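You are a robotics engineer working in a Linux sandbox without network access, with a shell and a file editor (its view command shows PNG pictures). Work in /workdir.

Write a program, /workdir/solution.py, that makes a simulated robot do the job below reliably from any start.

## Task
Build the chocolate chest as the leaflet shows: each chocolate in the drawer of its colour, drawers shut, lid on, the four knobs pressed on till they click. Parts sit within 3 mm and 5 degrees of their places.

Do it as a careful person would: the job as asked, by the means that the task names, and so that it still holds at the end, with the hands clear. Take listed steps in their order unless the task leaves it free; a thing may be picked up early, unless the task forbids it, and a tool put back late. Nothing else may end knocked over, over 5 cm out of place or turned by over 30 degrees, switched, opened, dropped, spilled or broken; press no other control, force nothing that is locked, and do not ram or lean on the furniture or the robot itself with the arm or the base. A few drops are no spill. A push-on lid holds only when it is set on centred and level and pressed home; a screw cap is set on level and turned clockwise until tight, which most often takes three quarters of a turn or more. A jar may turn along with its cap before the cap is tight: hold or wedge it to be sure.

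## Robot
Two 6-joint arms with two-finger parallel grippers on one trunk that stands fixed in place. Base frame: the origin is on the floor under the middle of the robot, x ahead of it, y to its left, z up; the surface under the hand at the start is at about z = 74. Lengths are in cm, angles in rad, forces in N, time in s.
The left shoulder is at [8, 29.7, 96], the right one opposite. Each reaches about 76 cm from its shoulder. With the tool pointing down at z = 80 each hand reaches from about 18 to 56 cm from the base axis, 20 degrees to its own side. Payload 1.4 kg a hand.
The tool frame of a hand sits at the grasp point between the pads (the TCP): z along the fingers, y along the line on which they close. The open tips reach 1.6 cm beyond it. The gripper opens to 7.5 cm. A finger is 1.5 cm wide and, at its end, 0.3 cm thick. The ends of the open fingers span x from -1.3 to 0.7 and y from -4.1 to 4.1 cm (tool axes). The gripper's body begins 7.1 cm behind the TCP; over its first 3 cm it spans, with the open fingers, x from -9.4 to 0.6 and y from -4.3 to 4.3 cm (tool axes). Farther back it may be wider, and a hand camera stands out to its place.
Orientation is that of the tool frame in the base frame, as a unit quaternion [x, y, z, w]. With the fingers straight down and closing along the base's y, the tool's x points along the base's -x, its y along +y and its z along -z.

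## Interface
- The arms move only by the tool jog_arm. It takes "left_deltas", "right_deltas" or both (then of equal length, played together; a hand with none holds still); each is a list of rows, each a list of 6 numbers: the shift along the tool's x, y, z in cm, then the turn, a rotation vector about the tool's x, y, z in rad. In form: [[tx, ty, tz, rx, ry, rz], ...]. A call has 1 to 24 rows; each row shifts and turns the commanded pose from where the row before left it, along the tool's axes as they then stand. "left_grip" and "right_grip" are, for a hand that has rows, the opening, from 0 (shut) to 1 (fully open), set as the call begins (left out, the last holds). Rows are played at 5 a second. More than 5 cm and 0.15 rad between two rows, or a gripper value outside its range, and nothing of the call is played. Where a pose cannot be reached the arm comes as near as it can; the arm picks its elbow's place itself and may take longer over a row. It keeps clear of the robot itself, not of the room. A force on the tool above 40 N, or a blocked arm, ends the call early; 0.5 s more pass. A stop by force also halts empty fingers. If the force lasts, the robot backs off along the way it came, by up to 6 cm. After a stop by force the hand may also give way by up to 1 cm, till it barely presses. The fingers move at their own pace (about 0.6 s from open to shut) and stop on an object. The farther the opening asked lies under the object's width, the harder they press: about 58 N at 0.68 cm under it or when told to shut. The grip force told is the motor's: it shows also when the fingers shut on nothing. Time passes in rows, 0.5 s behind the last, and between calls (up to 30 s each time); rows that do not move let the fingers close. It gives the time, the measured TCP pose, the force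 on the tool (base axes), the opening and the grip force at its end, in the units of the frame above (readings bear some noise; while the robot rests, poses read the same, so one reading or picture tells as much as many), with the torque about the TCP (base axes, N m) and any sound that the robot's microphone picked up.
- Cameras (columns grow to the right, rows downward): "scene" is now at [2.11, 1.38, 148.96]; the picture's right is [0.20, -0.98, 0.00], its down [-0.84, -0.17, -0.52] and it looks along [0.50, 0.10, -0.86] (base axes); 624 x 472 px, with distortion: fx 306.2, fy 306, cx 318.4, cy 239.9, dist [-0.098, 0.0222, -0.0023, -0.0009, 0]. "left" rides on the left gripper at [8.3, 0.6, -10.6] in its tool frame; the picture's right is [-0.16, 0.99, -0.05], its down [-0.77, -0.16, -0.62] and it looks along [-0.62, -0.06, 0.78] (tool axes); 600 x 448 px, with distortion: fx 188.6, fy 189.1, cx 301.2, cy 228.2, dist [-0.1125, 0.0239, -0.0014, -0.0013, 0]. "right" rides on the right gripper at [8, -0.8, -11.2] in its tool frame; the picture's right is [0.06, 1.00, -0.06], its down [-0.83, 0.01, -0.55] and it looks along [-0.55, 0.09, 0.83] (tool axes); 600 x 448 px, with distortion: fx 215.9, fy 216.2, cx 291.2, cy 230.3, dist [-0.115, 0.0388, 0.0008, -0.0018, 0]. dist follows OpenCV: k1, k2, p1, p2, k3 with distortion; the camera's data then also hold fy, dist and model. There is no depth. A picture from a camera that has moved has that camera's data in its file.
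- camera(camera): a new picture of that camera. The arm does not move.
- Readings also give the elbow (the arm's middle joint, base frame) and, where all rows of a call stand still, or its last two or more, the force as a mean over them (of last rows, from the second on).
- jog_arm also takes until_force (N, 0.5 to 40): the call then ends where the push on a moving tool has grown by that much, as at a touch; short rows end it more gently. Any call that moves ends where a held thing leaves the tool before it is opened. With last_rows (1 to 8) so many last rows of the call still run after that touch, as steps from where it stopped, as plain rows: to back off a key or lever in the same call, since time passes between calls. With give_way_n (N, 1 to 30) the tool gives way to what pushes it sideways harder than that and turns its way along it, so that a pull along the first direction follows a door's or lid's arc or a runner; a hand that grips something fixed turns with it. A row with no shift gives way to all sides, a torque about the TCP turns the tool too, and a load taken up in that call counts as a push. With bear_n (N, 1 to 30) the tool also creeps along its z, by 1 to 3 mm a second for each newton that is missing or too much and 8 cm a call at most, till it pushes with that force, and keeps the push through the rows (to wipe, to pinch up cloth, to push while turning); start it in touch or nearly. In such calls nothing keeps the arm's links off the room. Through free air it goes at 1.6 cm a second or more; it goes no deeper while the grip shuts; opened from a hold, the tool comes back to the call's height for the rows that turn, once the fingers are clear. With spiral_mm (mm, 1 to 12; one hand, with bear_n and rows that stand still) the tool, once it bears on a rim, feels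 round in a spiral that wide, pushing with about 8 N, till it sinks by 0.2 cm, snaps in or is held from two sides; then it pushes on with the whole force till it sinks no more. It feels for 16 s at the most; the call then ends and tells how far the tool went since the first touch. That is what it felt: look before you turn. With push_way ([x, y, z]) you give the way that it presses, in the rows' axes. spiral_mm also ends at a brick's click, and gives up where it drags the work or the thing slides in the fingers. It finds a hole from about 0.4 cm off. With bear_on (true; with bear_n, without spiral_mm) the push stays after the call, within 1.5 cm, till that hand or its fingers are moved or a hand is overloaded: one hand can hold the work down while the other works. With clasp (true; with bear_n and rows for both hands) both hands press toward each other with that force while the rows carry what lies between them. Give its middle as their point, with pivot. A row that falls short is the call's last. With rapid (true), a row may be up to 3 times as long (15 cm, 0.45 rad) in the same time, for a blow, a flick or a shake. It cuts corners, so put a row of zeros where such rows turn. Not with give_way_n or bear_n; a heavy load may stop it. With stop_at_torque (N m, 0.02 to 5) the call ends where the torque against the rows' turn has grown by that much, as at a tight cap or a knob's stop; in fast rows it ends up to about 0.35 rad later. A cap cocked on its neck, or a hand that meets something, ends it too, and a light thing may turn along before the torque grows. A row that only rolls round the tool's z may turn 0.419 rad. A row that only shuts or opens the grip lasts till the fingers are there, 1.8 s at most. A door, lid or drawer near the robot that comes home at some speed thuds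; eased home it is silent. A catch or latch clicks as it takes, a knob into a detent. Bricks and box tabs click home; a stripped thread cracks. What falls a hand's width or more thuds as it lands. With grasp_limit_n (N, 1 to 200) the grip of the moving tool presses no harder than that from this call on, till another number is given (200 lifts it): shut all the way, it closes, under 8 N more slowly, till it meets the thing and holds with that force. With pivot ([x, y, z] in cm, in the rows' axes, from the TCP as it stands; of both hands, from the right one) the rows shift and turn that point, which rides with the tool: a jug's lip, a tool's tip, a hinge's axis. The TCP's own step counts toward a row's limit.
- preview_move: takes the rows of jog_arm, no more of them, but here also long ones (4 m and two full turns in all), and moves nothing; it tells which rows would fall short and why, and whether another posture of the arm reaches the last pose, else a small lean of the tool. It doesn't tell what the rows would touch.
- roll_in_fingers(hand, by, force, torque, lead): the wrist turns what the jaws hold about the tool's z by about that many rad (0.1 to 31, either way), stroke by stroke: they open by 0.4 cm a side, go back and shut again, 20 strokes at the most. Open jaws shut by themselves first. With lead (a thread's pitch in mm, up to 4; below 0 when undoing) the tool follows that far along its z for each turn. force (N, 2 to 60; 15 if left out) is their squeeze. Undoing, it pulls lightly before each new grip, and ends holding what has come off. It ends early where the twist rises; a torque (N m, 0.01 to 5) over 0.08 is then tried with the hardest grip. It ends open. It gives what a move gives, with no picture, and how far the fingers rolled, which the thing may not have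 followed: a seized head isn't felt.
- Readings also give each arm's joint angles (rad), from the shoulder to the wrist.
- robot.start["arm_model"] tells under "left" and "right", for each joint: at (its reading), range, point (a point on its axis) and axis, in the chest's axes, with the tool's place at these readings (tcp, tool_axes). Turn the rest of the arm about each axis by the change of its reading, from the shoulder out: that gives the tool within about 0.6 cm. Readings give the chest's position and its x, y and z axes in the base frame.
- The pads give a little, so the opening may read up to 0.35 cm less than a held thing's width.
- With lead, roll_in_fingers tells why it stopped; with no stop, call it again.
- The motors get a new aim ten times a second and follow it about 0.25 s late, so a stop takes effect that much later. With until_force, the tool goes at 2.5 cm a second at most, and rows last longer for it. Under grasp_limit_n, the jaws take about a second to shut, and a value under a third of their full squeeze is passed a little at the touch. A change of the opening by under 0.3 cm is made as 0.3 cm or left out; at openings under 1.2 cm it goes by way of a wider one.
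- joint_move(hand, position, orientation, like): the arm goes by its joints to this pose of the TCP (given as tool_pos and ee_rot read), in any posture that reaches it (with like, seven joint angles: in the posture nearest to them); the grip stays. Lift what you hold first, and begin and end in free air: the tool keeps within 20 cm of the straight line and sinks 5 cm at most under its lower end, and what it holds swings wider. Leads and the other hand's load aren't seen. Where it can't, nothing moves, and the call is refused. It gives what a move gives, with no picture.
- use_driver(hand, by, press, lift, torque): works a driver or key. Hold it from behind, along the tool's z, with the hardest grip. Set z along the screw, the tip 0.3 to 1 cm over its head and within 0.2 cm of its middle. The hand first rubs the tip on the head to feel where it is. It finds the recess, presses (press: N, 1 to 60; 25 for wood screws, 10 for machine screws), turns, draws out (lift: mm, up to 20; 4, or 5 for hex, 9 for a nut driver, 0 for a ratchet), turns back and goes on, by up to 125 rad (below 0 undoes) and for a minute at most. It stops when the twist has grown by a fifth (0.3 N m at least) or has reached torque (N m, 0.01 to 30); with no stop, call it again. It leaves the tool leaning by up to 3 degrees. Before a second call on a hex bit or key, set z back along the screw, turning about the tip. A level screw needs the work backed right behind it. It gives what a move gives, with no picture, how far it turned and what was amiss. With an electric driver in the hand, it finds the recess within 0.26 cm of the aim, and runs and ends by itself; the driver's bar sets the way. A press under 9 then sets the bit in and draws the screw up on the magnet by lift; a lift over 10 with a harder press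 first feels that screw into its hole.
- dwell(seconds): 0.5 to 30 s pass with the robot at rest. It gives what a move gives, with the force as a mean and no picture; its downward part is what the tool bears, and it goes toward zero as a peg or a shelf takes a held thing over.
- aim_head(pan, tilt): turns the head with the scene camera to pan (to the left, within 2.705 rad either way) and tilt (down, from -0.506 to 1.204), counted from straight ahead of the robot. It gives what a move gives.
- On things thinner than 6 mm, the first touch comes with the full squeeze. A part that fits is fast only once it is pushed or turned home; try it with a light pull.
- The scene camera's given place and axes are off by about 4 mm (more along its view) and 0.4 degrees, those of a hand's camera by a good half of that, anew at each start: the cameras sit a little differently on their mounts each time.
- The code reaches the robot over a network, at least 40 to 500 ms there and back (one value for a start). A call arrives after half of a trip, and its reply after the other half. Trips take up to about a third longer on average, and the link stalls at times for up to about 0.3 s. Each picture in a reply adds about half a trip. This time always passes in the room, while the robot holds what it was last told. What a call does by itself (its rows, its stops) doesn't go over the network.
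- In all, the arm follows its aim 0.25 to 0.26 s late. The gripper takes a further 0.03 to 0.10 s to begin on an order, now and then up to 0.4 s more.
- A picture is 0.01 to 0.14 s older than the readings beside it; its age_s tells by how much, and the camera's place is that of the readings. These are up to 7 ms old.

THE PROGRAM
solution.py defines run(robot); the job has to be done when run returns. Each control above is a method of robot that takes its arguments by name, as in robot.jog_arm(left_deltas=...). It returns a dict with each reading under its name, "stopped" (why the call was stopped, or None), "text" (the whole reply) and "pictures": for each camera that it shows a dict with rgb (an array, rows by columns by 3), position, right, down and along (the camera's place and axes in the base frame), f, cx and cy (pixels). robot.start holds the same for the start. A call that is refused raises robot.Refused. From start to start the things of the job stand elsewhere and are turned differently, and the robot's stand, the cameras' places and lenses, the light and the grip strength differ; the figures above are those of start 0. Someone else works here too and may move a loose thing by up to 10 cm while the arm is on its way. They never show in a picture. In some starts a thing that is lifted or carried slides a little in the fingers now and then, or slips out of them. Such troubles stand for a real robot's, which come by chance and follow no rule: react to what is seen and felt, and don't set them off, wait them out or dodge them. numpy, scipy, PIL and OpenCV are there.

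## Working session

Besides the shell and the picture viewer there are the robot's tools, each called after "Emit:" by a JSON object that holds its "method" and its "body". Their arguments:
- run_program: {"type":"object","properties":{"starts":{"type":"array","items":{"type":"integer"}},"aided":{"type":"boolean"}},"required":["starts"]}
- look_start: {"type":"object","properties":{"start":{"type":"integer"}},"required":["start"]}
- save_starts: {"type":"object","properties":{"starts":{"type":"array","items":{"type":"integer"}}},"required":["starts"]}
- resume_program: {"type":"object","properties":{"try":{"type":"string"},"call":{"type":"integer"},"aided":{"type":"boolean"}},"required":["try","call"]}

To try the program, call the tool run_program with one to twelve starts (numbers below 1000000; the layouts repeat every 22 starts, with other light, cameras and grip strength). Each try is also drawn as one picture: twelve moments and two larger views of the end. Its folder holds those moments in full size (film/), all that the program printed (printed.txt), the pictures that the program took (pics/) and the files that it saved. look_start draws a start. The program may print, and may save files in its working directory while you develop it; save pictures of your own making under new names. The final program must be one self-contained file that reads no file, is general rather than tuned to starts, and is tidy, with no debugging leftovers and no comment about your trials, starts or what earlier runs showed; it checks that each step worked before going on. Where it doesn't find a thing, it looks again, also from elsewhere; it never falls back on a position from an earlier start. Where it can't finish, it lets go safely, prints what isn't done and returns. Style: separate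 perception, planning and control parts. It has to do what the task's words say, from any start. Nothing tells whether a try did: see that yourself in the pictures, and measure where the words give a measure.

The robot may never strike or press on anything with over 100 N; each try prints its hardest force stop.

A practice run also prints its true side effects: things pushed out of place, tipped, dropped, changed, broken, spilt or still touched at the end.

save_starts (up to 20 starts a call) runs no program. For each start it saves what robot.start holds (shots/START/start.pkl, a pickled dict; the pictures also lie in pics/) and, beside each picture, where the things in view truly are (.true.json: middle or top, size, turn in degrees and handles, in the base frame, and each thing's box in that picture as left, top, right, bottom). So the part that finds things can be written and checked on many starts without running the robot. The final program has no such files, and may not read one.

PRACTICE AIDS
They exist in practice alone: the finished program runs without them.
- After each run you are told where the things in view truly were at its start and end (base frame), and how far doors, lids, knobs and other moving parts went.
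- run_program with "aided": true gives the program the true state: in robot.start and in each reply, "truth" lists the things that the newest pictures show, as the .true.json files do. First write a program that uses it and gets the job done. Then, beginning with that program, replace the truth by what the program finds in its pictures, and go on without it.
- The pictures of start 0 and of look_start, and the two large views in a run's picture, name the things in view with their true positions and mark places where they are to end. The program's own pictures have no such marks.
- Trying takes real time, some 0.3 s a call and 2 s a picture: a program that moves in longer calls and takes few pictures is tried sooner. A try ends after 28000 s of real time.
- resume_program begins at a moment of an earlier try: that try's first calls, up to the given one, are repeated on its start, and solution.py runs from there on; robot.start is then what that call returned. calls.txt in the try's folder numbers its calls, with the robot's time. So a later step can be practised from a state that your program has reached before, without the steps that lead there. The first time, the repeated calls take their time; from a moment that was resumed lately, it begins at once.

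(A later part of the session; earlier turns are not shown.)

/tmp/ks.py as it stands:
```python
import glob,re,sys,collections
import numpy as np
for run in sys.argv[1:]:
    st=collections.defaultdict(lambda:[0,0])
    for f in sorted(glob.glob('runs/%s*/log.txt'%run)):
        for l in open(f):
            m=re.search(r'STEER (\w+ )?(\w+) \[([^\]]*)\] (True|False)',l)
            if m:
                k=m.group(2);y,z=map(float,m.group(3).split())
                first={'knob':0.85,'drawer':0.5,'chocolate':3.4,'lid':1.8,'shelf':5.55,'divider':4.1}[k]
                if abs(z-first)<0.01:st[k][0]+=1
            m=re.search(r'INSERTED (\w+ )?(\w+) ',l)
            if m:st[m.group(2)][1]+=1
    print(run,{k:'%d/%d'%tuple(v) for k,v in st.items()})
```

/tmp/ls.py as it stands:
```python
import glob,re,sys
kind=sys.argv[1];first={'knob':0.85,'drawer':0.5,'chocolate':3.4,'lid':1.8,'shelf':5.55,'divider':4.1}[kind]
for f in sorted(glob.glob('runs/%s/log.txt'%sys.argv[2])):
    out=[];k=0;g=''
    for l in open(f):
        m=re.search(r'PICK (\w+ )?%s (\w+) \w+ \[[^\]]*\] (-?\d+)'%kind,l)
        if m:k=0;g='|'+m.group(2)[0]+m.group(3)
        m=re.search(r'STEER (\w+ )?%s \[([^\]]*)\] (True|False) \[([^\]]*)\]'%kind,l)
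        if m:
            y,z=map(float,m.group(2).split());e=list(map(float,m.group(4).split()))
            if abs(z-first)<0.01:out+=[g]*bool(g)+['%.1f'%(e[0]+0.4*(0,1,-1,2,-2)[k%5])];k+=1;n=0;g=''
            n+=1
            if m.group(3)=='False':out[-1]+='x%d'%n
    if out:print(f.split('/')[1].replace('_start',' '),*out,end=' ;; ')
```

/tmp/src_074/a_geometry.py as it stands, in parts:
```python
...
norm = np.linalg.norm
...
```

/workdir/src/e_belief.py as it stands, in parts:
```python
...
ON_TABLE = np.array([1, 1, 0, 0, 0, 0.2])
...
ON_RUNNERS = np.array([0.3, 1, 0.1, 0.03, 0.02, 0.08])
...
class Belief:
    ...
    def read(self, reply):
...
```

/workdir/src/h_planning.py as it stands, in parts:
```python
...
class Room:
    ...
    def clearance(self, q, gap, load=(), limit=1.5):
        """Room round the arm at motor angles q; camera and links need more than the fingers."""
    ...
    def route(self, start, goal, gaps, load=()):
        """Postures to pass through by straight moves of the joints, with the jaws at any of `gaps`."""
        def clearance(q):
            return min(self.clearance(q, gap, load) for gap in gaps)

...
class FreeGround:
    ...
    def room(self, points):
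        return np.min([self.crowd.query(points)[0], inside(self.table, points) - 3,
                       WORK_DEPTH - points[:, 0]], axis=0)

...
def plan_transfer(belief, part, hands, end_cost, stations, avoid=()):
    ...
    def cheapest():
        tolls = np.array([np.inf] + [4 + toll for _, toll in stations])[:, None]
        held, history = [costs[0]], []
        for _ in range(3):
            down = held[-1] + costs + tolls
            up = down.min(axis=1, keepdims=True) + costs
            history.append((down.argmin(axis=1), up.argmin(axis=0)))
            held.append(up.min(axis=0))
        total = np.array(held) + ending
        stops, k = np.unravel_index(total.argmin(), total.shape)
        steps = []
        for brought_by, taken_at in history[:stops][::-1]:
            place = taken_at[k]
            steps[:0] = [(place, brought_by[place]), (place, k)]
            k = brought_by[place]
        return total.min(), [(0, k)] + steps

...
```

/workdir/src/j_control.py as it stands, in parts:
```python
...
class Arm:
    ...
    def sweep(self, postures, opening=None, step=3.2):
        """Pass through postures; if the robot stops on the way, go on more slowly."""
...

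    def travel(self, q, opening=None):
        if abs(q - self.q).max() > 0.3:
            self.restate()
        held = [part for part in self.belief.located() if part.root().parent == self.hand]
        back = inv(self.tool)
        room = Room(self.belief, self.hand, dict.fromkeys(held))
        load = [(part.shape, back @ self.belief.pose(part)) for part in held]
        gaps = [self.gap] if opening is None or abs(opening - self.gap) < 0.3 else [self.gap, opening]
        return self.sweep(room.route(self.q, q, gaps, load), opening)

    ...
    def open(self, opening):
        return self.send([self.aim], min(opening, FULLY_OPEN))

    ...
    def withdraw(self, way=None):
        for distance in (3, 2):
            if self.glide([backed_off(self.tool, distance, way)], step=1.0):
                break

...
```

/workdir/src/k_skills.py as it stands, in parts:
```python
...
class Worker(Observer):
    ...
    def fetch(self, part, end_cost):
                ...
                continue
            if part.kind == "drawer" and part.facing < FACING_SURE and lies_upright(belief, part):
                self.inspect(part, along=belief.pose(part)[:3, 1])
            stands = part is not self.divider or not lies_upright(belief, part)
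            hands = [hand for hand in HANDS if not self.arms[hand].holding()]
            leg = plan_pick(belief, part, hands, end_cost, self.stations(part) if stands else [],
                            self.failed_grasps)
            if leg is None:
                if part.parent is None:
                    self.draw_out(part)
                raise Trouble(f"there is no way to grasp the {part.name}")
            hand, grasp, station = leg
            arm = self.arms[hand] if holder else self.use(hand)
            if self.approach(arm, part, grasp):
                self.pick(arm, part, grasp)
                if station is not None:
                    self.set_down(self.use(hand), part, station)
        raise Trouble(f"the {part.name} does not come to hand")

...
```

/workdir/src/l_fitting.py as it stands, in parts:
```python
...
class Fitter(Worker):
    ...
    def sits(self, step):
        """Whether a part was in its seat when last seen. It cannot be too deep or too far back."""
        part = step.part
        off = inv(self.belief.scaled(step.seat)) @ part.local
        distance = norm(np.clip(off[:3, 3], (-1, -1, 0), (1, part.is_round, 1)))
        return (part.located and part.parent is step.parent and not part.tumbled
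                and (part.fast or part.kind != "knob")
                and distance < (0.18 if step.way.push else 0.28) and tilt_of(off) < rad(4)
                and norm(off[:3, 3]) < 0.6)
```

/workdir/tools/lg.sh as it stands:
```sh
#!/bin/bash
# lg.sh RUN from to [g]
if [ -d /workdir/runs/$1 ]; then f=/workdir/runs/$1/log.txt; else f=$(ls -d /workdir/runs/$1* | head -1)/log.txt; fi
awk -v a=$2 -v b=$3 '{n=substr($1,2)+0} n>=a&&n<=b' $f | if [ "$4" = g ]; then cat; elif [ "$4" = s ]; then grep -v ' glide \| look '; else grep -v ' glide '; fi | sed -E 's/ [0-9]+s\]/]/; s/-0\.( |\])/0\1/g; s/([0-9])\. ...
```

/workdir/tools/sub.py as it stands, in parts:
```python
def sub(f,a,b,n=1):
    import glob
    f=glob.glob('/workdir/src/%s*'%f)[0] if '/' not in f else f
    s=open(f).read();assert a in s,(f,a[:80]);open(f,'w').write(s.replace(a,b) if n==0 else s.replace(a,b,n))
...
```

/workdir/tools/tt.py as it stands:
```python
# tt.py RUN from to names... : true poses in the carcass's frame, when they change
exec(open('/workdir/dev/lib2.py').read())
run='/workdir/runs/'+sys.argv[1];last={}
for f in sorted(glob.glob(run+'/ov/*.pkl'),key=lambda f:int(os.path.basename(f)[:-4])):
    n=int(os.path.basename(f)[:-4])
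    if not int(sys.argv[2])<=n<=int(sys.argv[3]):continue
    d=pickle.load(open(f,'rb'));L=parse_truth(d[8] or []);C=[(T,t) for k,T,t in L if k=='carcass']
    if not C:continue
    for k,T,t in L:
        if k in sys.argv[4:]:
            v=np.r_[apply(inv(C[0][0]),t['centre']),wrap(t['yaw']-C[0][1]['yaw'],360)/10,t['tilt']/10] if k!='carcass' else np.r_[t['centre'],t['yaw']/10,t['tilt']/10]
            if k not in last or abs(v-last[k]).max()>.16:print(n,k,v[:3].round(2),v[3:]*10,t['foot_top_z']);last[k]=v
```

```bash
cd /workdir && python3 tools/tt.py 071_start1035 735 900 "red chocolate" "red drawer"| cut -c1-260; tools/lg.sh 071_start1035 742 760; tools/lg.sh 058_start1006 296 312
```

```text
736 red drawer [-3.27 -0.2   2.6 ] [ 0. 89.] [74.2, 77.7]
736 red chocolate [-3.04  0.14  3.  ] [-138.    6.] [75.0, 77.7]
738 red drawer [-3.36 -0.4   2.5 ] [-1. 90.] [74.2, 77.6]
738 red chocolate [-3.25  0.09  6.7 ] [-138.    6.] [78.7, 81.4]
740 red chocolate [-3.42 -0.19  5.7 ] [-138.    6.] [77.7, 80.5]
743 red chocolate [-3.35 -0.26  3.4 ] [-138.    5.] [75.5, 78.2]
746 red chocolate [-3.35 -0.26  3.6 ] [-137.    5.] [75.6, 78.3]
748 red chocolate [-3.34 -0.12  2.9 ] [-138.    5.] [74.9, 77.6]
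753 red drawer [-3.2  -1.64  2.8 ] [ 0. 90.] [74.2, 78.2]
753 red chocolate [-3.22 -1.14  2.6 ] [-139.    7.] [74.6, 77.4]
756 red chocolate [-3.26 -0.98  2.6 ] [-139.    7.] [74.6, 77.4]
773 red drawer [-3.12 -1.57  3.  ] [ 0. 90.] [75.7, 79.9]
773 red chocolate [-3.15 -1.07  2.8 ] [-140.    8.] [76.1, 79.1]
775 red chocolate [-3.1  -1.04  2.9 ] [-139.   10.] [74.8, 77.8]
783 red drawer [-3.2  -1.53  2.8 ] [ 0. 90.] [74.2, 78.2]
783 red chocolate [-3.24 -1.03  2.6 ] [-140.    7.] [74.6, 77.4]
798 red drawer [-3.18 -0.92  2.8 ] [ 0. 90.] [74.2, 78.2]
798 red chocolate [-3.25 -0.42  2.6 ] [-140.    7.] [74.6, 77.4]
813 red chocolate [-3.33 -0.58  2.6 ] [-142.    7.] [74.6, 77.4]
857 red drawer [-3.09 -1.04  3.  ] [-1. 90.] [75.7, 80.0]
857 red chocolate [-3.24 -0.62  2.8 ] [-141.    9.] [76.1, 79.1]
867 red drawer [-3.17 -0.97  2.8 ] [-1. 90.] [74.2, 78.3]
867 red chocolate [-3.29 -0.68  2.6 ] [-141.    7.] [74.6, 77.4]
[743] look l [-0.4 0.4 0.2 0 -0.1 0] 3 | red choc 0 0.00 0.00 0.00 [0 0 0 0 0 0] | red drawer 0 0.00 0.00 0.00 [0 0 0 0 0 0] | carcass 1 0.94 0.90 0.79 [0 0 0 0 0 0]
[746] look l [-0.4 -0.1 0.5 0 -0.1 0] 3 | red choc 0 0.00 0.00 0.00 [0 0 0 0 0 0] | red drawer 0 0.00 0.00 0.00 [0 0 0 0 0 0] | carcass 1 0.94 0.91 0.79 [0 0 0 0 0 0]
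[746] STEER red choc [-0.07 1.2] True [0 -0.7 0] [0 -0.7 0] F [0 1 0]
[748] look l [0.2 0.3 -0.4 0.1 0.1 0.1] 3 | red choc 0 0.00 0.00 0.00 [0 0 0 0 0 0] | red drawer 0 0.00 0.00 0.00 [0 0 0 0 0 0] | carcass 1 0.93 0.91 0.82 [0 0 0 0 0 0]
[748] STEER red choc [-0.07 0.45] True [-0.2 0.6 0.9] [-0.2 0.6 0.9] F [0 1 1]
[750] look l [0 -0.2 0.4 0 -0.1 0] 3 | red choc 0 0.00 0.00 0.00 [0 0 0 0 0 0] | red drawer 0 0.00 0.00 0.00 [0 0 0 0 0 0] | carcass 1 0.91 0.91 0.82 [0 0 0 0 0 0]
[750] STEER red choc [0 0.2] True [-0.1 0.1 2.9] [-0.1 0.1 2.9] F [0 -1 2]
[753] look l [0.2 0.3 0.1 -0.1 0 0] 5 | red choc 0 0.00 0.00 0.00 [0 0 0 0 0 0] | red drawer 1 1.00 0.98 0.01 [-0.1 0 0 0 0 0.1] | carcass 1 0.80 0.91 0.82 [0.4 3.2 0 0 0 0.9]
[753] LOOKAT [46 0 76]
[756] look l [-0.6 0.3 0.6 -0.2 0.1 -0.2] 6 | red choc 1 0.84 1.00 0.98 [1.4 0.6 0.6 -0.2 0.5 0] | red drawer 1 0.51 0.99 0.84 [0.3 -14.1 0.9 -0.3 0.1 0.2] | carcass 1 0.73 0.88 0.66 [0 0.4 0 0 0 0.3]
[756] INSERTED red choc [1 1.2 0.6 -0.3 0.5 24.9]
[756] TRUE red choc [0.3 -11.2 2.7] 7
[757] CHECKPOINT 4
[296] look r [0.4 0.1 -0.1 0 0.1 0] 4 | green choc 0 0.00 0.00 0.00 [0 0 0 0 0 0] | green drawer 0 0.00 0.00 0.00 [0 0 0 0 0 0] | carcass 1 0.93 0.94 0.71 [0 0 0 0 0 0]
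[296] STEER green choc [-0.07 0.45] True [0.7 -0.5 -0.1] [0.7 -0.5 -0.1] F [0 0 0]
[298] look r [0.1 0.1 0.1 0 0 0] 4 | green choc 0 0.00 0.00 0.00 [0 0 0 0 0 0] | green drawer 0 0.00 0.00 0.00 [0 0 0 0 0 0] | carcass 1 0.91 0.94 0.71 [0 0 0 0 0 0]
[298] STEER green choc [0 0.2] True [-0.1 -0.4 1.4] [-0.1 -0.4 1.4] F [0 -1 1]
[301] look r [0.8 -0.2 0.1 0 -0.1 0.1] 4 | green choc 0 0.00 0.00 0.00 [0 0 0 0 0 0] | green drawer 0 0.28 0.00 0.03 [0 0 0 0 0 0] | carcass 1 0.88 0.93 0.79 [0 0 0 0 0 0]
[301] LOOKAT [40 -5 77]
[304] look r [0.3 -0.1 -0.3 -0.1 -0.1 0] 8 | green choc 1 0.87 1.00 1.00 [-1 -1.5 9.6 -1 0.9 -0.1] | green drawer 1 0.80 0.87 0.86 [0 -0.2 0.1 0 0 0] | carcass 1 0.73 0.81 0.77 [2 8.9 0 0 0 2.8]
[304] INSERTED green choc [1.5 0.9 9.6 -1.5 -1.1 155]
[304] LOOKAT [40 -5 77]
[306] look r [0 -0.1 0.1 0 0 0] 7 | green choc 1 0.79 1.00 1.00 [-0.9 -1.6 11.5 0.9 0.2 -0.4] | green drawer 1 0.79 0.85 0.85 [0 0 0 0 0 0] | carcass 1 0.75 0.90 0.73 [0 0.1 0 0 0 0]
[306] PRINT Setback: the green choc does not sit right.
[310] SURVEY missing [] wall [-0.01 -1 0 56.78] off ['green choc 1.6 0']
[310] PICK green drawer left peg [0 -4.45 1.45] 42 0 at [40.2 -5.4 0.8] -129 up [0 0 1]
```

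```bash
cd /workdir && python3 - <<'EOF'
exec(open('/workdir/tools/sub.py').read())
sub('j_','''    def travel(self, q, opening=None):
''','''    def travel(self, q, opening=None):
        """Go to a posture by a clear way. The jaws change their opening once they have room."""
''')
sub('j_','''        return self.sweep(room.route(self.q, q, gaps, load), opening)''','''        for _ in range(3):
            if room.clearance(self.q, gaps[-1]) < room.clearance(self.q, gaps[0], limit=0.5):
                self.withdraw(Z)
        return self.sweep(room.route(self.q, q, gaps, load), opening)''')
sub('f_','''    if part.parent is None:
        return ON_TABLE
    return ON_RUNNERS''','''    if part.parent is None or part.kind == "chocolate":
        return ON_TABLE
    return ON_RUNNERS''')
sub('l_','''        distance = norm(np.clip(off[:3, 3], (-1, -1, 0), (1, part.is_round, 1)))
''','''        distance = norm(np.clip(off[:3, 3], (-1, -1, 0), (1, part.is_round, part.kind != "chocolate")))
''')
EOF
grep -n "ON_TABLE =\|ANY_WAY =\|ON_RUNNERS =\|ON_PADS =" src/*.py; grep -n "def gap_between" -A22 src/b_solids.py; tools/lg.sh 084_start1039 592 611 g
```

```text
src/e_belief.py:7:ON_TABLE = np.array([1, 1, 0, 0, 0, 0.2])
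src/e_belief.py:8:ANY_WAY = np.array([1, 1, 1, 0.2, 0.2, 0.2])
src/e_belief.py:9:ON_RUNNERS = np.array([0.3, 1, 0.1, 0.03, 0.02, 0.08])
src/e_belief.py:10:ON_PADS = np.array([1, 0.05, 1, 0.01, 0.25, 0.01])
89:def gap_between(a, b, limit):
90-    """The distance between two bodies, up to `limit`; below 0 where they overlap."""
91-    for (first, T, scale), (second, U, size) in ((a, b), (b, a)):
92-        points = apply(inv(U) @ T, first.skin * scale) / size
93-        reach = max(limit, 0) / size
94-        points = points[((points > second.low - reach) & (points < second.high + reach)).all(axis=1)]
95-        if len(points):
96-            depth = second.planes[..., :3] @ points.T + second.planes[..., 3:]
97-            limit = min(limit, depth.max(axis=1).min() * size)
98-    return limit
[592] look r [0.1 0.3 0.1 -0.1 0 0] 5 | red choc 1 0.75 1.00 0.89 [0.2 0.1 -0.4 0.1 0.1 0] | red drawer 1 0.65 0.91 0.30 [0 -0.1 0.1 0 0 -0.1] | carcass 1 0.93 0.97 0.64 [0 0 0 0 0 0]
[592] STEER red choc [-0.07 1.2] True [-0.3 -0.3 -1.5] [-0.3 -0.3 -1.5] F [0 0 0]
[593] glide r True left [0 -0.2 1.6 -0.4 0.4 -0.1] aim-q [0 12 -2 -7 3 5] way [0 1 0 -1 0 1] dq [0 -13 16 -12 -6 -4] q2 -0.44
[594] look r [0.3 -0.1 0.1 0 0 0.1] 5 | red choc 1 1.00 1.00 0.64 [-0.1 -0.1 0.2 0 0 0] | red drawer 1 0.76 0.87 0.27 [0 0 0.1 0 0 0] | carcass 1 0.93 0.95 0.67 [0 0 0 0 0 0]
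[594] STEER red choc [-0.07 0.45] True [0 -0.2 -1.6] [0 -0.2 -1.6] F [-1 0 -1]
[595] glide r True left [0 -0.3 -1 -0.2 0.5 0] aim-q [1 -2 -1 -4 -7 1] way [0 0 0 0 -1 0] dq [0 -10 20 -20 -2 -1] q2 -0.44
[596] look r [0 -0.1 0.1 0 0 0] 5 | red choc 1 0.95 1.00 0.64 [0 0 0.1 0 0 0] | red drawer 1 0.71 0.92 0.25 [0 0 0.1 0 0 0] | carcass 1 0.93 0.96 0.66 [0 0 0 0 0 0]
[596] STEER red choc [0 0.2] True [0.4 0.2 0.9] [0.4 0.2 0.9] F [0 -1 0]
[598] glide r True left [-0.7 0 -0.9 0 -0.1 -0.5] aim-q [2 -18 -8 5 0 7] way [0 -1 -1 1 0 1] dq [-1 2 2 -1 0 -9] q2 -0.52
[599] look r [-0.2 0 0 0 0 0] 6 | red choc 1 1.00 1.00 0.81 [0.1 -0.3 0.4 0.1 0 0] | red drawer 1 0.78 0.93 0.47 [-0.1 0 0 0 0 0] | carcass 1 0.89 0.95 0.62 [0 0 0 0 0 0]
[599] INSERTED red choc [0.1 0.3 0.4 0 0.1 140]
[599] TRUE red choc [-0.1 0 1.6] 0
[600] CHECKPOINT 8
[606] SURVEY missing [] wall [-0.09 -1 0 70.19] off []
[606] PICK purple choc left round [0 0 1.6] 0 0 at [58.5 18 0] 0 up [0 0 1]
[610] look l [0.2 -0.3 0.3 0 0.1 0.1] 1 | purple choc 1 1.00 1.00 1.00 [10.9 1.4 0 0 0 -1.2]
[610] glide l False left [0.1 0.1 30 0 0 0] aim-q [-6 29 -41 23 -4 8] way [1 -1 -1 1 0 -1] dq None q2 -1.06
[610] glide l False left [0.1 0 20 0 0 0] aim-q [-6 29 -41 23 -4 8] way [1 -1 -1 1 0 -1] dq None q2 -1.06
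[610] PRINT Setback: the hand does not get to the purple choc.
```

```bash
cd /workdir && python3 /tmp/ks.py 083 084; python3 /tmp/ls.py lid '08[34]*' | cut -c1-220 | head -60
```

```text
083 {'divider': '1/1', 'drawer': '4/4', 'chocolate': '4/4', 'shelf': '1/1', 'lid': '2/1', 'knob': '5/4'}
084 {'divider': '7/7', 'drawer': '42/29', 'chocolate': '29/29', 'shelf': '7/7', 'lid': '11/7', 'knob': '34/28'}
083 1037 |r15 0.5x2 0.6 ;; 084 1034 |r0 0.2 ;; 084 1038 |l30 -0.2 ;; 084 1039 |l48 0.0 ;; 084 1040 |r15 -0.4x2 0.7 ;; 084 1048 |r30 1.6x1 0.4x2 -0.5x2 0.4 ;; 084 1050 |l30 0.4 ;; 084 1052 |r0 -0.2 ;; 
```

```bash
cd /workdir && cat /tmp/ls.py; python3 /tmp/ls.py drawer '08[34]*' | sed 's/;;/\n/g' | cut -c1-220; tools/lg.sh 084_start1048 0 2000 s | grep "drawer\|PRINT" | head -70 | cut -c1-120
```

```text
import glob,re,sys
kind=sys.argv[1];first={'knob':0.85,'drawer':0.5,'chocolate':3.4,'lid':1.8,'shelf':5.55,'divider':4.1}[kind]
for f in sorted(glob.glob('runs/%s/log.txt'%sys.argv[2])):
    out=[];k=0;g=''
    for l in open(f):
        m=re.search(r'PICK (\w+ )?%s (\w+) \w+ \[[^\]]*\] (-?\d+)'%kind,l)
        if m:k=0;g='|'+m.group(2)[0]+m.group(3)
        m=re.search(r'STEER (\w+ )?%s \[([^\]]*)\] (True|False) \[([^\]]*)\]'%kind,l)
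        if m:
            y,z=map(float,m.group(2).split());e=list(map(float,m.group(4).split()))
            if abs(z-first)<0.01:out+=[g]*bool(g)+['%.1f'%(e[0]+0.4*(0,1,-1,2,-2)[k%5])];k+=1;n=0;g=''
            n+=1
            if m.group(3)=='False':out[-1]+='x%d'%n
    if out:print(f.split('/')[1].replace('_start',' '),*out,end=' ;; ')
083 1037 |l36 0.1 |l42 0.2 |l36 0.1 |l36 -0.3 
 084 1034 |l36 -0.1 |l42 -0.3x2 0.6x2 0.0x4 0.8 |l36 -0.3 |l36 -0.4 
 084 1038 |l42 0.1 |l42 0.0 |l36 0.0 |l36 0.3 |l36 -0.2 
 084 1039 |l36 -0.2 |l42 0.2 |l36 -0.1 |l36 0.2 
 084 1040 |l42 0.1 |l36 -0.2 |l36 0.0 |l42 -0.1x2 0.2x2 -0.3x3 0.5 
 084 1048 |l36 -0.4 |l42 0.1x2 0.4x2 -0.8x2 0.4x2 -0.3x2 0.0x3 0.0 |l36 0.2 |l36 0.3 
 084 1050 |l42 0.2 |l42 0.2 |l36 -0.3 |l42 0.0 
 084 1052 |l42 -0.2 |l42 -0.3 |l36 0.2x2 0.4 |l36 -0.3 
 
[230] PICK purple drawer left sides [0 -2.8 1.7] 42 0 at [54 34.4 0] -59 up [0 0 1]
[252] PRINT Setback: the chest has been moved.
[252] SETDOWN purple drawer [52 22] 180 [0 0 1]
[287] PICK purple drawer left sides [0 -2.8 1.7] 36 0 at [52.2 21.8 0] 178 up [0 0 1]
[319] STEER purple drawer [-7.3 0.5] True [-0.4 -0.6 -0.1] [-0.3 -0.6 0.4] F [-1 0 1]
[321] STEER purple drawer [-5.8 0.45] True [0.5 -2 -1.6] [0.1 -2.3 -1] F [-1 1 0]
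[323] STEER purple drawer [-4.5 0.3] True [0.8 -0.4 -0.1] [0.6 -0.6 0.1] F [-1 0 1]
[325] STEER purple drawer [-2.6 0.05] True [-0.8 -2.6 -1.2] [-0.6 -2.4 -0.9] F [-1 1 1]
[328] INSERTED purple drawer [-0.4 -27.9 0.6 1.3 0 -0.3]
[338] SHUT purple drawer [-0.1 -0.3 0 0.1 0 -0.2]
[338] TRUE purple drawer [-0.1 -0.7 0.8] 90
[343] PICK green drawer left sides [0 -2.8 1.7] 42 0 at [52.3 46.1 0] -70 up [0 0 1]
[368] STEER green drawer [-7.3 0.5] True [0.1 -0.1 0.1] [0 -0.2 0.6] F [-1 0 0]
[372] STEER green drawer [-5.8 0.45] False [1.2 -4.3 -3.3] [0.8 -4.6 -1.7] F [0 0 -1]
[379] STEER green drawer [-7.3 0.5] True [0 -0.4 -0.2] [-0.4 -0.7 0.4] F [0 -1 -1]
[383] STEER green drawer [-5.8 0.45] False [1.4 -3.4 -4.6] [1.3 -3.5 -3.9] F [0 0 0]
[395] STEER green drawer [-7.3 0.5] True [-0.4 0.6 0.1] [0.2 1.1 -0.1] F [0 0 1]
[399] STEER green drawer [-5.8 0.45] False [2.4 1.5 1.1] [2 1.2 0.8] F [1 0 0]
[404] STEER green drawer [-7.3 0.5] True [-0.4 1 0.3] [-0.5 0.8 0.1] F [0 0 -1]
[408] STEER green drawer [-5.8 0.45] False [1.6 -2.2 -2.7] [1.4 -2.4 -1.7] F [1 0 -1]
[426] STEER green drawer [-7.3 0.5] True [0.5 0 -0.8] [0.6 0.1 -0.1] F [1 0 0]
[430] STEER green drawer [-5.8 0.45] False [0.9 -4.3 -3.4] [0.2 -4.8 -2.1] F [0 1 -1]
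[437] STEER green drawer [-7.3 0.5] True [0 0.7 -0.2] [0 0.7 0.4] F [1 0 0]
[439] STEER green drawer [-5.8 0.45] True [1 -1.5 0.3] [1 -1.5 0.2] F [-1 2 2]
[441] STEER green drawer [-4.5 0.3] False [0.7 -18.5 2.1] [2.7 -16.8 -0.1] F [0 1 0]
[450] STEER green drawer [-7.3 0.5] True [-0.4 -1 -0.4] [-0.1 -0.8 -0.2] F [-1 1 0]
[452] STEER green drawer [-5.8 0.45] True [0.3 -0.9 0.5] [0.7 -0.6 0.7] F [-1 0 0]
[454] STEER green drawer [-4.5 0.3] True [0.4 -1.8 0.9] [0.4 -1.8 1.1] F [0 1 0]
[456] STEER green drawer [-2.6 0.05] True [-0.7 -0.7 -0.4] [-0.7 -0.7 -0.1] F [-1 2 0]
[459] INSERTED green drawer [-1.1 -25.7 0.3 0.5 -0.2 -1.1]
[468] SHUT green drawer [-0.6 0.4 0 0.1 0 -0.3]
[468] TRUE green drawer [-1.3 0.9 0.8] 90
[641] PICK blue drawer left sides [0 -2.8 1.7] 36 0 at [38.1 28 0] -107 up [0 0 1]
[668] STEER blue drawer [-7.3 0.5] True [0.2 0.6 0.7] [0.1 0.6 0.9] F [0 -1 -1]
[670] STEER blue drawer [-5.8 0.45] True [0.8 0.4 0.6] [0.4 0.1 0] F [-1 0 0]
[672] STEER blue drawer [-4.5 0.3] True [1 1.7 1.8] [0.8 1.6 0.6] F [-1 1 0]
[674] STEER blue drawer [-1.95 0.05] True [0.1 0.4 0] [0.1 0.3 -0.4] F [-2 1 0]
[677] INSERTED blue drawer [0.7 -18.7 1.3 0.6 -0.2 -0.3]
[689] SHUT blue drawer [0 1.3 0 0 0 -0.2]
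[689] TRUE blue drawer [-0.7 1 1.5] 90
[694] PICK red drawer left sides [0 -2.8 1.7] 36 0 at [38.4 43.5 0] -48 up [0 0 1]
[720] STEER red drawer [-7.3 0.5] True [0.3 -0.6 0.1] [0.3 -0.5 0.2] F [-1 0 0]
[722] STEER red drawer [-5.8 0.45] True [-0.8 2.6 1.3] [-0.6 2.8 0.7] F [-1 1 -1]
[724] STEER red drawer [-4.5 0.3] True [-0.2 2.6 0.3] [-0.4 2.5 0.1] F [-1 0 0]
[726] STEER red drawer [-1.95 0.05] True [1.7 0.9 0.5] [1.6 0.8 1] F [-1 2 1]
[729] INSERTED red drawer [0.6 -17.7 1.1 0.3 0.4 0.5]
[739] SHUT red drawer [0.4 1.4 0 0 0 0.4]
[739] TRUE red drawer [0.9 -0.6 1.5] 90
[1241] TRUE purple drawer [-0.7 -0.4 0.8] 90
[1241] TRUE green drawer [-0.5 -0.7 0.8] 90
[1241] TRUE blue drawer [0.8 -0.3 1.5] 90
[1241] TRUE red drawer [0.9 -0.6 1.5] 90
[1241] PRINT DONE
```

```bash
cd /workdir; tools/lg.sh 084_start1048 366 400 g | cut -c1-210; python3 tools/tt.py 084_start1048 366 410 "green drawer" "carcass" "divider" | cut -c1-160
```

```text
[366] glide l nudge left [-0.3 0 -0.4 0.6 -0.1 0.4] aim-q [2 0 -3 -1 -5 6] way [0 0 0 0 0 1] dq [-5 1 -1 0 14 10] q2 0.89
[367] glide l nudge left [-0.2 0.2 -0.5 0.6 -0.1 -0.3] aim-q [3 0 -3 -1 -3 7] way [1 0 0 0 0 1] dq [-10 1 -1 -1 17 -1] q2 0.89
[368] look l [0 -0.1 -0.1 0 0 0] 6 | green drawer 1 0.88 0.91 0.98 [0 0.1 0 0 0 0] | carcass 1 0.65 0.86 0.41 [0 0 0 0 0 0]
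[368] STEER green drawer [-7.3 0.5] True [0.1 -0.1 0.1] [0 -0.2 0.6] F [-1 0 0]
[369] glide l True left [5.9 -0.2 -1.6 1 1.1 -0.7] aim-q [-7 11 -13 -8 -1 6] way [-1 1 -1 1 0 1] dq [-9 0 -4 -18 25 -1] q2 0.84
[370] look l [0 -0.2 -0.4 0.1 0 0.1] 6 | green drawer 1 0.80 0.91 0.98 [0 0.1 0 0.1 0 0] | carcass 1 0.61 0.80 0.45 [0 0 0 0 0 0]
[371] glide l True left [4.2 -0.2 -1.3 1.1 0.5 -0.6] aim-q [0 1 -3 -30 -12 0] way [0 0 0 -1 -1 0] dq [-9 0 -6 -6 27 -1] q2 0.84
[372] look l [0 -0.2 -0.3 0 0 0] 6 | green drawer 1 0.77 0.91 0.98 [0 0.1 0 0.1 0 0] | carcass 1 0.55 0.72 0.46 [0 0 0 0 0 0]
[372] STEER green drawer [-5.8 0.45] False [1.2 -4.3 -3.3] [0.8 -4.6 -1.7] F [0 0 -1]
[373] glide l True left [-0.3 -1.1 0.6 0.5 0.1 0] aim-q [0 -14 8 5 -8 -5] way [0 -1 1 1 -1 -1] dq [2 -2 5 -6 10 1] q2 0.92
[374] look l [0.2 0.2 0.4 -0.1 0 0.1] 6 | green drawer 1 0.84 0.91 0.97 [0 0.1 0 0.1 0 0] | carcass 1 0.50 0.80 0.39 [0 0 0 0 0 0]
[375] glide l True left [1.3 -0.9 -1 0.5 0.2 -0.9] aim-q [1 13 -14 -1 -5 2] way [0 1 -1 0 0 1] dq [-3 2 -2 -6 13 -13] q2 0.89
[376] glide l nudge left [-0.5 -1.1 -0.1 0.6 0 0.3] aim-q [3 15 -1 0 -5 3] way [0 1 0 1 0 1] dq [0 1 1 -3 13 7] q2 0.89
[377] glide l nudge left [-0.7 -0.7 -0.3 0.6 0 -0.5] aim-q [5 3 -4 -8 -5 -1] way [1 0 0 0 0 1] dq [-7 1 3 -5 13 -6] q2 0.89
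[378] glide l nudge left [0.1 0.7 -0.4 0.6 0.2 -0.1] aim-q [2 1 -4 3 -1 7] way [1 0 0 1 0 1] dq [-11 0 3 -9 17 4] q2 0.89
[379] look l [0 0 -0.2 0 0 0] 6 | green drawer 1 0.83 0.91 0.98 [0 0 0 0.1 0 0] | carcass 1 0.52 0.79 0.42 [0 0 0 0 0 0]
[379] STEER green drawer [-7.3 0.5] True [0 -0.4 -0.2] [-0.4 -0.7 0.4] F [0 -1 -1]
[380] glide l True left [4.9 -1.5 0.6 0.1 0.7 0] aim-q [-2 7 -16 4 3 3] way [-1 1 -1 1 1 1] dq [5 -7 -4 0 -1 -2] q2 0.83
[381] look l [0.2 -0.2 -0.4 0.1 0 0.1] 6 | green drawer 1 0.79 0.90 0.97 [0 0.1 0 0.1 0 0] | carcass 1 0.55 0.79 0.42 [0 0 0 0 0 0]
[382] glide l True left [4.9 -1.3 0.7 0.2 0.5 -0.1] aim-q [5 -17 -4 -24 -3 -2] way [1 -1 0 -1 0 0] dq [-1 -7 -6 5 2 -2] q2 0.83
[383] look l [0 -0.1 -0.2 0 0 0] 6 | green drawer 1 0.74 0.91 0.97 [0 0.1 0 0.1 0 0] | carcass 1 0.55 0.78 0.42 [0 0 0 0 0 0]
[383] STEER green drawer [-5.8 0.45] False [1.4 -3.4 -4.6] [1.3 -3.5 -3.9] F [0 0 0]
[384] glide l True left [-0.6 -1.8 0.1 -0.1 -0.2 -0.1] aim-q [8 -10 -1 10 -4 -10] way [1 -1 1 1 0 -1] dq [5 1 -3 5 -5 -6] q2 0.93
[385] look l [-0.1 -0.1 0.3 0 0 0] 6 | green drawer 1 0.86 0.90 0.97 [0 0.1 0 0.1 0 0] | carcass 1 0.54 0.82 0.37 [0 0 0 0 0 0]
[386] glide l True left [2.4 -1.1 0.3 -0.1 0.2 -0.1] aim-q [6 9 -14 -4 -5 -1] way [1 1 -1 0 0 0] dq [1 -4 -5 6 -3 -4] q2 0.89
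[387] glide l nudge left [-1.6 -1.2 1.1 -0.1 -0.6 0.1] aim-q [8 1 -4 6 -5 3] way [1 0 0 1 0 1] dq [3 -4 -2 17 -3 -2] q2 0.89
[388] glide l nudge left [-0.1 0.7 0.6 -0.2 -0.3 0.1] aim-q [4 1 -6 6 -4 5] way [1 0 0 1 0 1] dq [-3 -3 -3 12 -1 1] q2 0.89
[389] glide l nudge left [-0.2 0.4 0.6 -0.1 -0.3 0.2] aim-q [-5 0 -6 -5 -5 0] way [-1 0 0 0 0 0] dq [3 -3 -3 12 -1 2] q2 0.89
[390] look l [0 0.1 -0.1 0 0.1 0] 6 | green drawer 1 0.80 0.90 0.97 [0 0.1 0 0 0 0] | carcass 1 0.55 0.82 0.41 [0 0 0 0 0 0]
[391] glide l nudge left [-0.2 0.6 0.5 -0.2 -0.4 0.1] aim-q [-6 0 -6 -5 -5 -1] way [-1 0 0 0 0 0] dq [2 -3 -4 13 -2 1] q2 0.89
[392] glide l nudge left [-0.5 -1.5 0.7 0 -0.4 0.3] aim-q [-1 0 -6 -5 -5 -2] way [-1 0 0 0 0 0] dq [8 -3 -3 14 -1 0] q2 0.89
[393] glide l nudge left [0.6 0.4 0.4 -0.1 -0.2 0.1] aim-q [4 0 -6 4 -4 0] way [1 0 0 1 0 0] dq [-3 -3 -3 9 0 1] q2 0.89
[394] glide l nudge left [-0.8 -1.5 0.7 0 -0.4 -0.5] aim-q [5 1 -5 -3 -6 1] way [0 0 0 0 0 1] dq [1 -3 -2 12 -1 -13] q2 0.89
[395] look l [0.9 -0.1 -0.5 0.1 0.2 0.1] 6 | green drawer 1 0.81 0.91 0.97 [0 0.1 0 0 0 0] | carcass 1 0.61 0.79 0.40 [0 0 0 0 0 0]
[395] STEER green drawer [-7.3 0.5] True [-0.4 0.6 0.1] [0.2 1.1 -0.1] F [0 0 1]
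[396] glide l True left [-1.3 -1.8 0.2 0.2 -0.3 0.1] aim-q [0 12 -14 9 -5 -9] way [-1 1 -1 1 0 -1] dq [6 0 0 4 3 -2] q2 0.82
[397] look l [-0.3 0 0.1 0 -0.2 0] 6 | green drawer 1 0.75 0.91 0.97 [0 0.1 0 0 0 0] | carcass 1 0.51 0.74 0.41 [0 0 0 0 0 0]
[398] glide l True left [-1.5 -1.9 0.3 0.3 -0.3 0.1] aim-q [9 0 -6 10 -4 -2] way [1 0 0 1 0 0] dq [1 0 0 5 5 -1] q2 0.82
[399] look l [0.1 0 -0.1 0 0 0.1] 6 | green drawer 1 0.74 0.90 0.97 [0 0.1 0 0 0 0] | carcass 1 0.56 0.74 0.41 [0 0 0 0 0 0]
[399] STEER green drawer [-5.8 0.45] False [2.4 1.5 1.1] [2 1.2 0.8] F [1 0 0]
[400] glide l True left [0.7 0.9 0.6 0 -0.1 0.2] aim-q [1 -16 -1 12 -1 -1] way [1 -1 1 1 0 -1] dq [-5 -4 -2 8 2 6] q2 0.92
368 carcass [39.7 -3.6 77.7] [-136.    0.] [73.4, 82.0]
368 divider [0.07 0.07 2.5 ] [0. 0.] [74.2, 77.5]
368 green drawer [-2.84 -7.26  2.9 ] [-1. 91.] [74.6, 78.0]
370 carcass [39.9 -3.9 77.7] [-136.    0.] [73.4, 82.0]
370 green drawer [-2.93 -6.63  2.4 ] [-1. 90.] [74.2, 77.5]
372 green drawer [-2.93 -6.63  2.6 ] [-1. 91.] [74.3, 77.6]
374 green drawer [-2.82 -8.54  3.4 ] [-1. 91.] [75.1, 78.4]
379 green drawer [-2.98 -7.69  2.9 ] [-1. 91.] [74.6, 77.9]
381 carcass [40.1 -4.1 77.7] [-136.    0.] [73.4, 82.0]
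381 green drawer [-2.78 -6.77  2.4 ] [-1. 90.] [74.2, 77.4]
385 green drawer [-2.75 -8.75  3.4 ] [-1. 91.] [75.1, 78.4]
390 green drawer [-3.05 -7.76  2.8 ] [-1. 91.] [74.6, 77.9]
397 green drawer [-2.72 -6.27  2.9 ] [-1. 91.] [74.7, 78.0]
401 green drawer [-3.03 -8.75  3.3 ] [-1. 91.] [75.0, 78.3]
404 green drawer [-2.91 -7.76  2.9 ] [-1. 91.] [74.7, 77.9]
406 green drawer [-2.71 -6.7   2.5 ] [-1. 90.] [74.3, 77.6]
410 green drawer [-2.96 -8.82  3.3 ] [-1. 91.] [75.1, 78.4]
```

```bash
cd /workdir && awk 'length>100{c[length>110?"110+":length>105?"106-110":"101-105"]++} END{for(k in c)print k,c[k]}' src/*.py; awk 'length>105{print FILENAME":"FNR": "$0}' src/*.py; sed -n 1,45p src/a_geometry.py; tools/build.sh; python3 tools/lint.py | grep -v "unused local" | head
```

```text
110+ 1
101-105 52
106-110 4
src/g_search.py:208:                for overlap, T in matches if overlap > (0.33 if view.name == "scene" and part.kind == "knob" else 0.45)]
src/i_ways.py:81:                 for side in (1, -1)[:1 + bool(lean)] for yaw in (-10, -5, 0, 5, 10, 170, 175, 180, 185, 190)]
src/j_control.py:55:     reply = link.call("jog_arm", **{arm.hand + "_deltas": arm.rows(aims[arm]) for arm in aims}, **options)
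src/j_control.py:212:             aims += self.steps(aims[-1] if aims else self.aim, self.q + move + slack + self.lead(way), 4.5)
src/l_fitting.py:152:             return belief.pose(self.carcass) @ shifted(tips, (0, ahead, up)) @ pose((0.6, 0, -FINGER_TIP))
"""Build the chocolate chest with two soft arms.

The file has five parts: geometry, models, perception, planning and control, followed by
the job itself. Lengths are in cm, angles in rad, poses are 4 x 4 matrices.
"""
import itertools
import math
from collections import Counter, namedtuple
from contextlib import suppress
from functools import cached_property, lru_cache
from types import SimpleNamespace

import cv2
import numpy as np
from scipy.spatial import ConvexHull, KDTree
from scipy.spatial.transform import Rotation

cv2.setNumThreads(1)

# =============================================================================
# Geometry and arm kinematics
# =============================================================================

X, Y, Z = np.eye(3)
QUARTER = math.pi / 2
rad = math.radians
norm = np.linalg.norm


def rot_x(a):
    c, s = math.cos(a), math.sin(a)
    return np.array([[1, 0, 0], [0, c, -s], [0, s, c]])


def rot_y(a):
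    c, s = math.cos(a), math.sin(a)
    return np.array([[c, 0, s], [0, 1, 0], [-s, 0, c]])


def rot_z(a):
    c, s = math.cos(a), math.sin(a)
    return np.array([[c, -s, 0], [s, c, 0], [0, 0, 1]])


def skew(v):
3223 solution.py
unused globals ['CAMERA_CUT', 'PALETTE', '_']
unused methods [] unused attrs []
unknown attrs ['play']
long lines 57 119
```

```bash
cd /workdir && awk 'length>100{print FILENAME":"FNR":"$0}' src/*.py | sed 's#src/##' | cut -c1-140; sed -n 196,212p src/g_search.py; grep -n "^# [A-Z]" src/*.py | grep -v "c_models" | cut -c1-120
```

```text
b_solids.py:94:        points = points[((points > second.low - reach) & (points < second.high + reach)).all(axis=1)]
c_models.py:6:    side, wall, front, back, floor, rail, ledge, top = 6.15, 6.47, -3.38, 3.5, 0.79, 1.45, 4.24, 9.04
d_picture.py:28:        real = np.array([[self.f, 0, shot["cx"]], [0, shot.get("fy", self.f), shot["cy"]], [0, 0, 1]])
d_picture.py:33:        self.valid = np.pad((columns > 3) & (columns < width - 4) & (rows > 3) & (rows < height - 4), 3)
f_tracker.py:58:    cones = sum(math.asin(r / norm(c)) if r < norm(c) else math.pi for c, r in ((a, near), (b, far)))
f_tracker.py:120:                    step, at = (o.normals[pick] * sign[:, None])[sign != 0] * 1.2, pixels[:, sign != 0]
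f_tracker.py:161:        sure = np.where(self.outline.polarity == 0, 1.0, 0.3) * self.outline.points[:, 2] / crowd[cell]
f_tracker.py:164:                     and not (self.body[0].is_round.all() and (self.spill() > 0.3 or self.is_twin())))
f_tracker.py:174:        """Share of the outline beyond which the body's colour goes on, where bare table should be."""
f_tracker.py:182:        """Share of the flat outer faces that is much darker or lighter than the rest of its face."""
f_tracker.py:234:        face = apply(end, (PEG[:3, 3] + [(x, -0.02, z) for x in (-1.5, 1.5) for z in (-0.5, 0, 0.5)])
f_tracker.py:292:        edge_on = part.kind == "divider" and part.parent == view.name and abs(part.local[1, 0]) > 0.7
g_search.py:50:                   key=lambda way: norm(edges, axis=1) @ np.exp(-(unit(edges) @ way[:2] / 0.04) ** 2))
g_search.py:143:    return {0.0, *heights[(shown >= 0) & (normals @ camera[2, :3] > 0.99) & (heights < 12)].round(1)}
g_search.py:152:    rings = np.c_[np.cos(angles), np.sin(angles), 0 * angles] * np.c_[[0.1, 0.35, 0.62, 0.8]][..., None]
g_search.py:178:    hint = FOOT_WEIGHT[part.kind] * sign_of_foot(view, part, fit.placed()[1]) if part.is_round else 0
g_search.py:197:        rise = np.mean([apply(resting(shape, R, scale), shape.middle * scale)[2] for R in group[:20]])
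g_search.py:208:               for overlap, T in matches if overlap > (0.33 if view.name == "scene" and part.kind == "knob" else 0.45)]
g_search.py:278:        if not (part.located and view.confirms(part) and is_alike(part, belief.pose(part), best.pose)):
g_search.py:315:                 [(-10.7, -7.6), (-4.1, -3.7), (6.3, -3.8)], [(-8.5, -8.5), (-6.9, -3.7), (3.5, -3.8)])
h_planning.py:7:PARKED = {hand: np.array([0.65 * side, -0.75, 0.15, -0.2, 0, 0]) for hand, side in zip(HANDS, (1, -1))}
h_planning.py:58:        """Postures to pass through by straight moves of the joints, with the jaws at any of `gaps`."""
h_planning.py:112:def pinches(style, points, closing, width, spare, pitches, cost=0.0, leans=(0,), short=0.0, press=None):
h_planning.py:121:        yield SimpleNamespace(style=style, point=point - axes[:, 2] * short, width=width, spare=spare,
h_planning.py:143:        return [*pinches("sides", [(0, y, 1.7) for y in (-2.8, 0, 2.5)], X, 5.33, 2.0, slopes + (36,)),
h_planning.py:169:                *pinches("sides", [(x, 2.0, 1.65) for x in (-2.45, 2.45)], Z, 3.29, 2.5, around, 1.0)]
h_planning.py:290:    grasps = upright_grasps(part.kind) + turning_grasps(part.kind) * (not lies_upright(belief, part))
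h_planning.py:346:    """Like plan_transfer; a round part on its head has no front, so it is tried in several turns."""
h_planning.py:426:    for turn, pitch, slant in itertools.product(range(-100, 101, 25), (-20, 0, 20, 40, 55), (8, 22)):
i_ways.py:8:    """A pose short of the seat, with the far edge `tilt` degrees down; `free` if nothing touches."""
i_ways.py:15:    """`points` on the part are steered through `stages`; `tries` are off by multiples of `doubt`."""
i_ways.py:81:                for side in (1, -1)[:1 + bool(lean)] for yaw in (-10, -5, 0, 5, 10, 170, 175, 180, 185, 190)]
i_ways.py:117:    """How much higher a deeply held chocolate is let go, so that the fingertips stay off its cup."""
i_ways.py:128:        tips = pose((x, BACK_WALL * belief.scale, z), rot_y(rad(slant)) @ tool_axes(QUARTER, rad(lean)))
j_control.py:55:    reply = link.call("jog_arm", **{arm.hand + "_deltas": arm.rows(aims[arm]) for arm in aims}, **options)
j_control.py:73:    goals = {arm: q + jacobian(arm.hand, q)[:3].T @ forces[arm] / STIFFNESS for arm, q in rest.items()}
j_control.py:127:        return all(play({self: aims[first:first + 24]}, **options) for first in range(0, len(aims), 24))
j_control.py:134:            if (np.array([separation(a, b) for a, b in zip(poses, poses[1:])]) < (step, 0.13)).all():
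j_control.py:143:                    aims[-1:] = [posture_ + ([self.aim, *aims][-2] - posture_) * k for k in (0.3, 0, 0)]
j_control.py:165:        gaps = [self.gap] if opening is None or abs(opening - self.gap) < 0.3 else [self.gap, opening]
j_control.py:212:            aims += self.steps(aims[-1] if aims else self.aim, self.q + move + slack + self.lead(way), 4.5)
j_control.py:261:            miss = np.sum((J @ (wanted - moves[-1])) ** 2) + np.sum((J * active * STOP_SCATTER) ** 2)
k_skills.py:91:                         key=lambda part: norm(belief.pose(part)[:2, 3] - ahead) - 4 * part.shape.radius)
k_skills.py:112:            part.tumbled = part.kind == "chocolate" and spot_in_drawer(view, part, part.parent) is None
k_skills.py:120:        patches = sightings(view, part, joined(belief.pieces(part)), view.bodies().values(), self.table)
k_skills.py:144:                view = self.inspect(part, hand=view.name, unlike=[self.arms[view.name].q], along=mouth)
k_skills.py:218:        """Shut the jaws that stand round a part, and lift it; till then the grasp counts as failed."""
k_skills.py:319:        places = [come_to_rest(belief, part, belief.pose(part))] + [T for T, _ in self.stations(part)]
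k_skills.py:342:            arm = self.fetch(drawer, lambda _, g: 0 if (g.style, g.pitch) == ("sides", 42) else None)
k_skills.py:370:            square, sticks_out = abs(grasp.axes[0, 2]) > 0.99, grasp.point[1] * grasp.axes[1, 0] < -1
k_skills.py:420:                cost = grasp_cost(room(hand, index), grasp, T, 0.05 if part.parent == hand else 0.12)
k_skills.py:429:        """A fallen drawer may hide its open side, so it has to be seen upright before it is used."""
k_skills.py:431:            self.move(drawer, [place for place in self.stations(drawer) if tilt_of(place[0]) < 0.15])
l_fitting.py:152:            return belief.pose(self.carcass) @ shifted(tips, (0, ahead, up)) @ pose((0.6, 0, -FINGER_TIP))
l_fitting.py:157:            arm.trim(tool(start), tool_gauge(tool(start), (0.1 + 0.1 * push.opening, ) * 2 + (0.3,)))
l_fitting.py:175:        distance = norm(np.clip(off[:3, 3], (-1, -1, 0), (1, part.is_round, part.kind != "chocolate")))
m_job.py:79:        if part is self.divider and part.parent is None and abs(self.belief.pose(part)[2, 0]) > 0.75:
    for pixel, group in itertools.product(pixels, groups):
        rise = np.mean([apply(resting(shape, R, scale), shape.middle * scale)[2] for R in group[:20]])
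        levels = levels_under(view, pixel, others) if turns else (0.5, 3.5, 7)
        for level in levels if part.tumbled else [0]:
            middle = on_level(view, pixel, level + rise)
            poses = [pose(middle - R @ shape.middle * scale, R) for R in group]
            found = match_shapes(view, shape, part.colour, others, poses, middle)
            matches += sorted(found, key=lambda match: -match[0])[:each]
    matches = sorted(matches, key=lambda match: -match[0])[:in_all]
    if part.located and matches and not turns:
        matches.append((matches[0][0], belief.pose(part)))
    weighed = [weigh(view, part, shape, others, T, overlap, not turns)
               for overlap, T in matches if overlap > (0.33 if view.name == "scene" and part.kind == "knob" else 0.45)]
    return [guess for guess in weighed if guess.merit
            and (spot is None or norm(guess.pose[:3, 3] - spot) < (12 if part.located else 30))]


src/a_geometry.py:21:# Geometry and arm kinematics
src/b_solids.py:4:# Models: every thing is a set of coloured convex solids
src/d_picture.py:4:# Perception 1: pictures, colours and edges
src/d_picture.py:90:# Hue and its half-width in degrees, then where the saturation fades in and out.
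src/e_belief.py:4:# Perception 2: one Kalman filter over the parts' poses and the robot's own errors
src/f_tracker.py:4:# Perception 3: fitting the models to a picture
src/g_search.py:4:# Perception 4: finding parts anywhere on the table, and reading the leaflet
src/g_search.py:312:# Where each bay's colour is printed, in cm to the right and up: the drawer in its panel, in that
src/h_planning.py:4:# Planning 1: room for the arms
src/h_planning.py:104:# Planning 2: grasps, and ways to get a part from one grasp to another
src/i_ways.py:4:# Planning 3: the way of each part into its seat
src/j_control.py:4:# Control: soft joints with friction, steered by their readings and by sight
src/k_skills.py:4:# Skills 1: looking and searching
src/k_skills.py:152:# Skills 2: picking up, setting down and changing the grasp
src/l_fitting.py:4:# Skills 3: fitting parts into the chest
src/m_job.py:4:# The job
```

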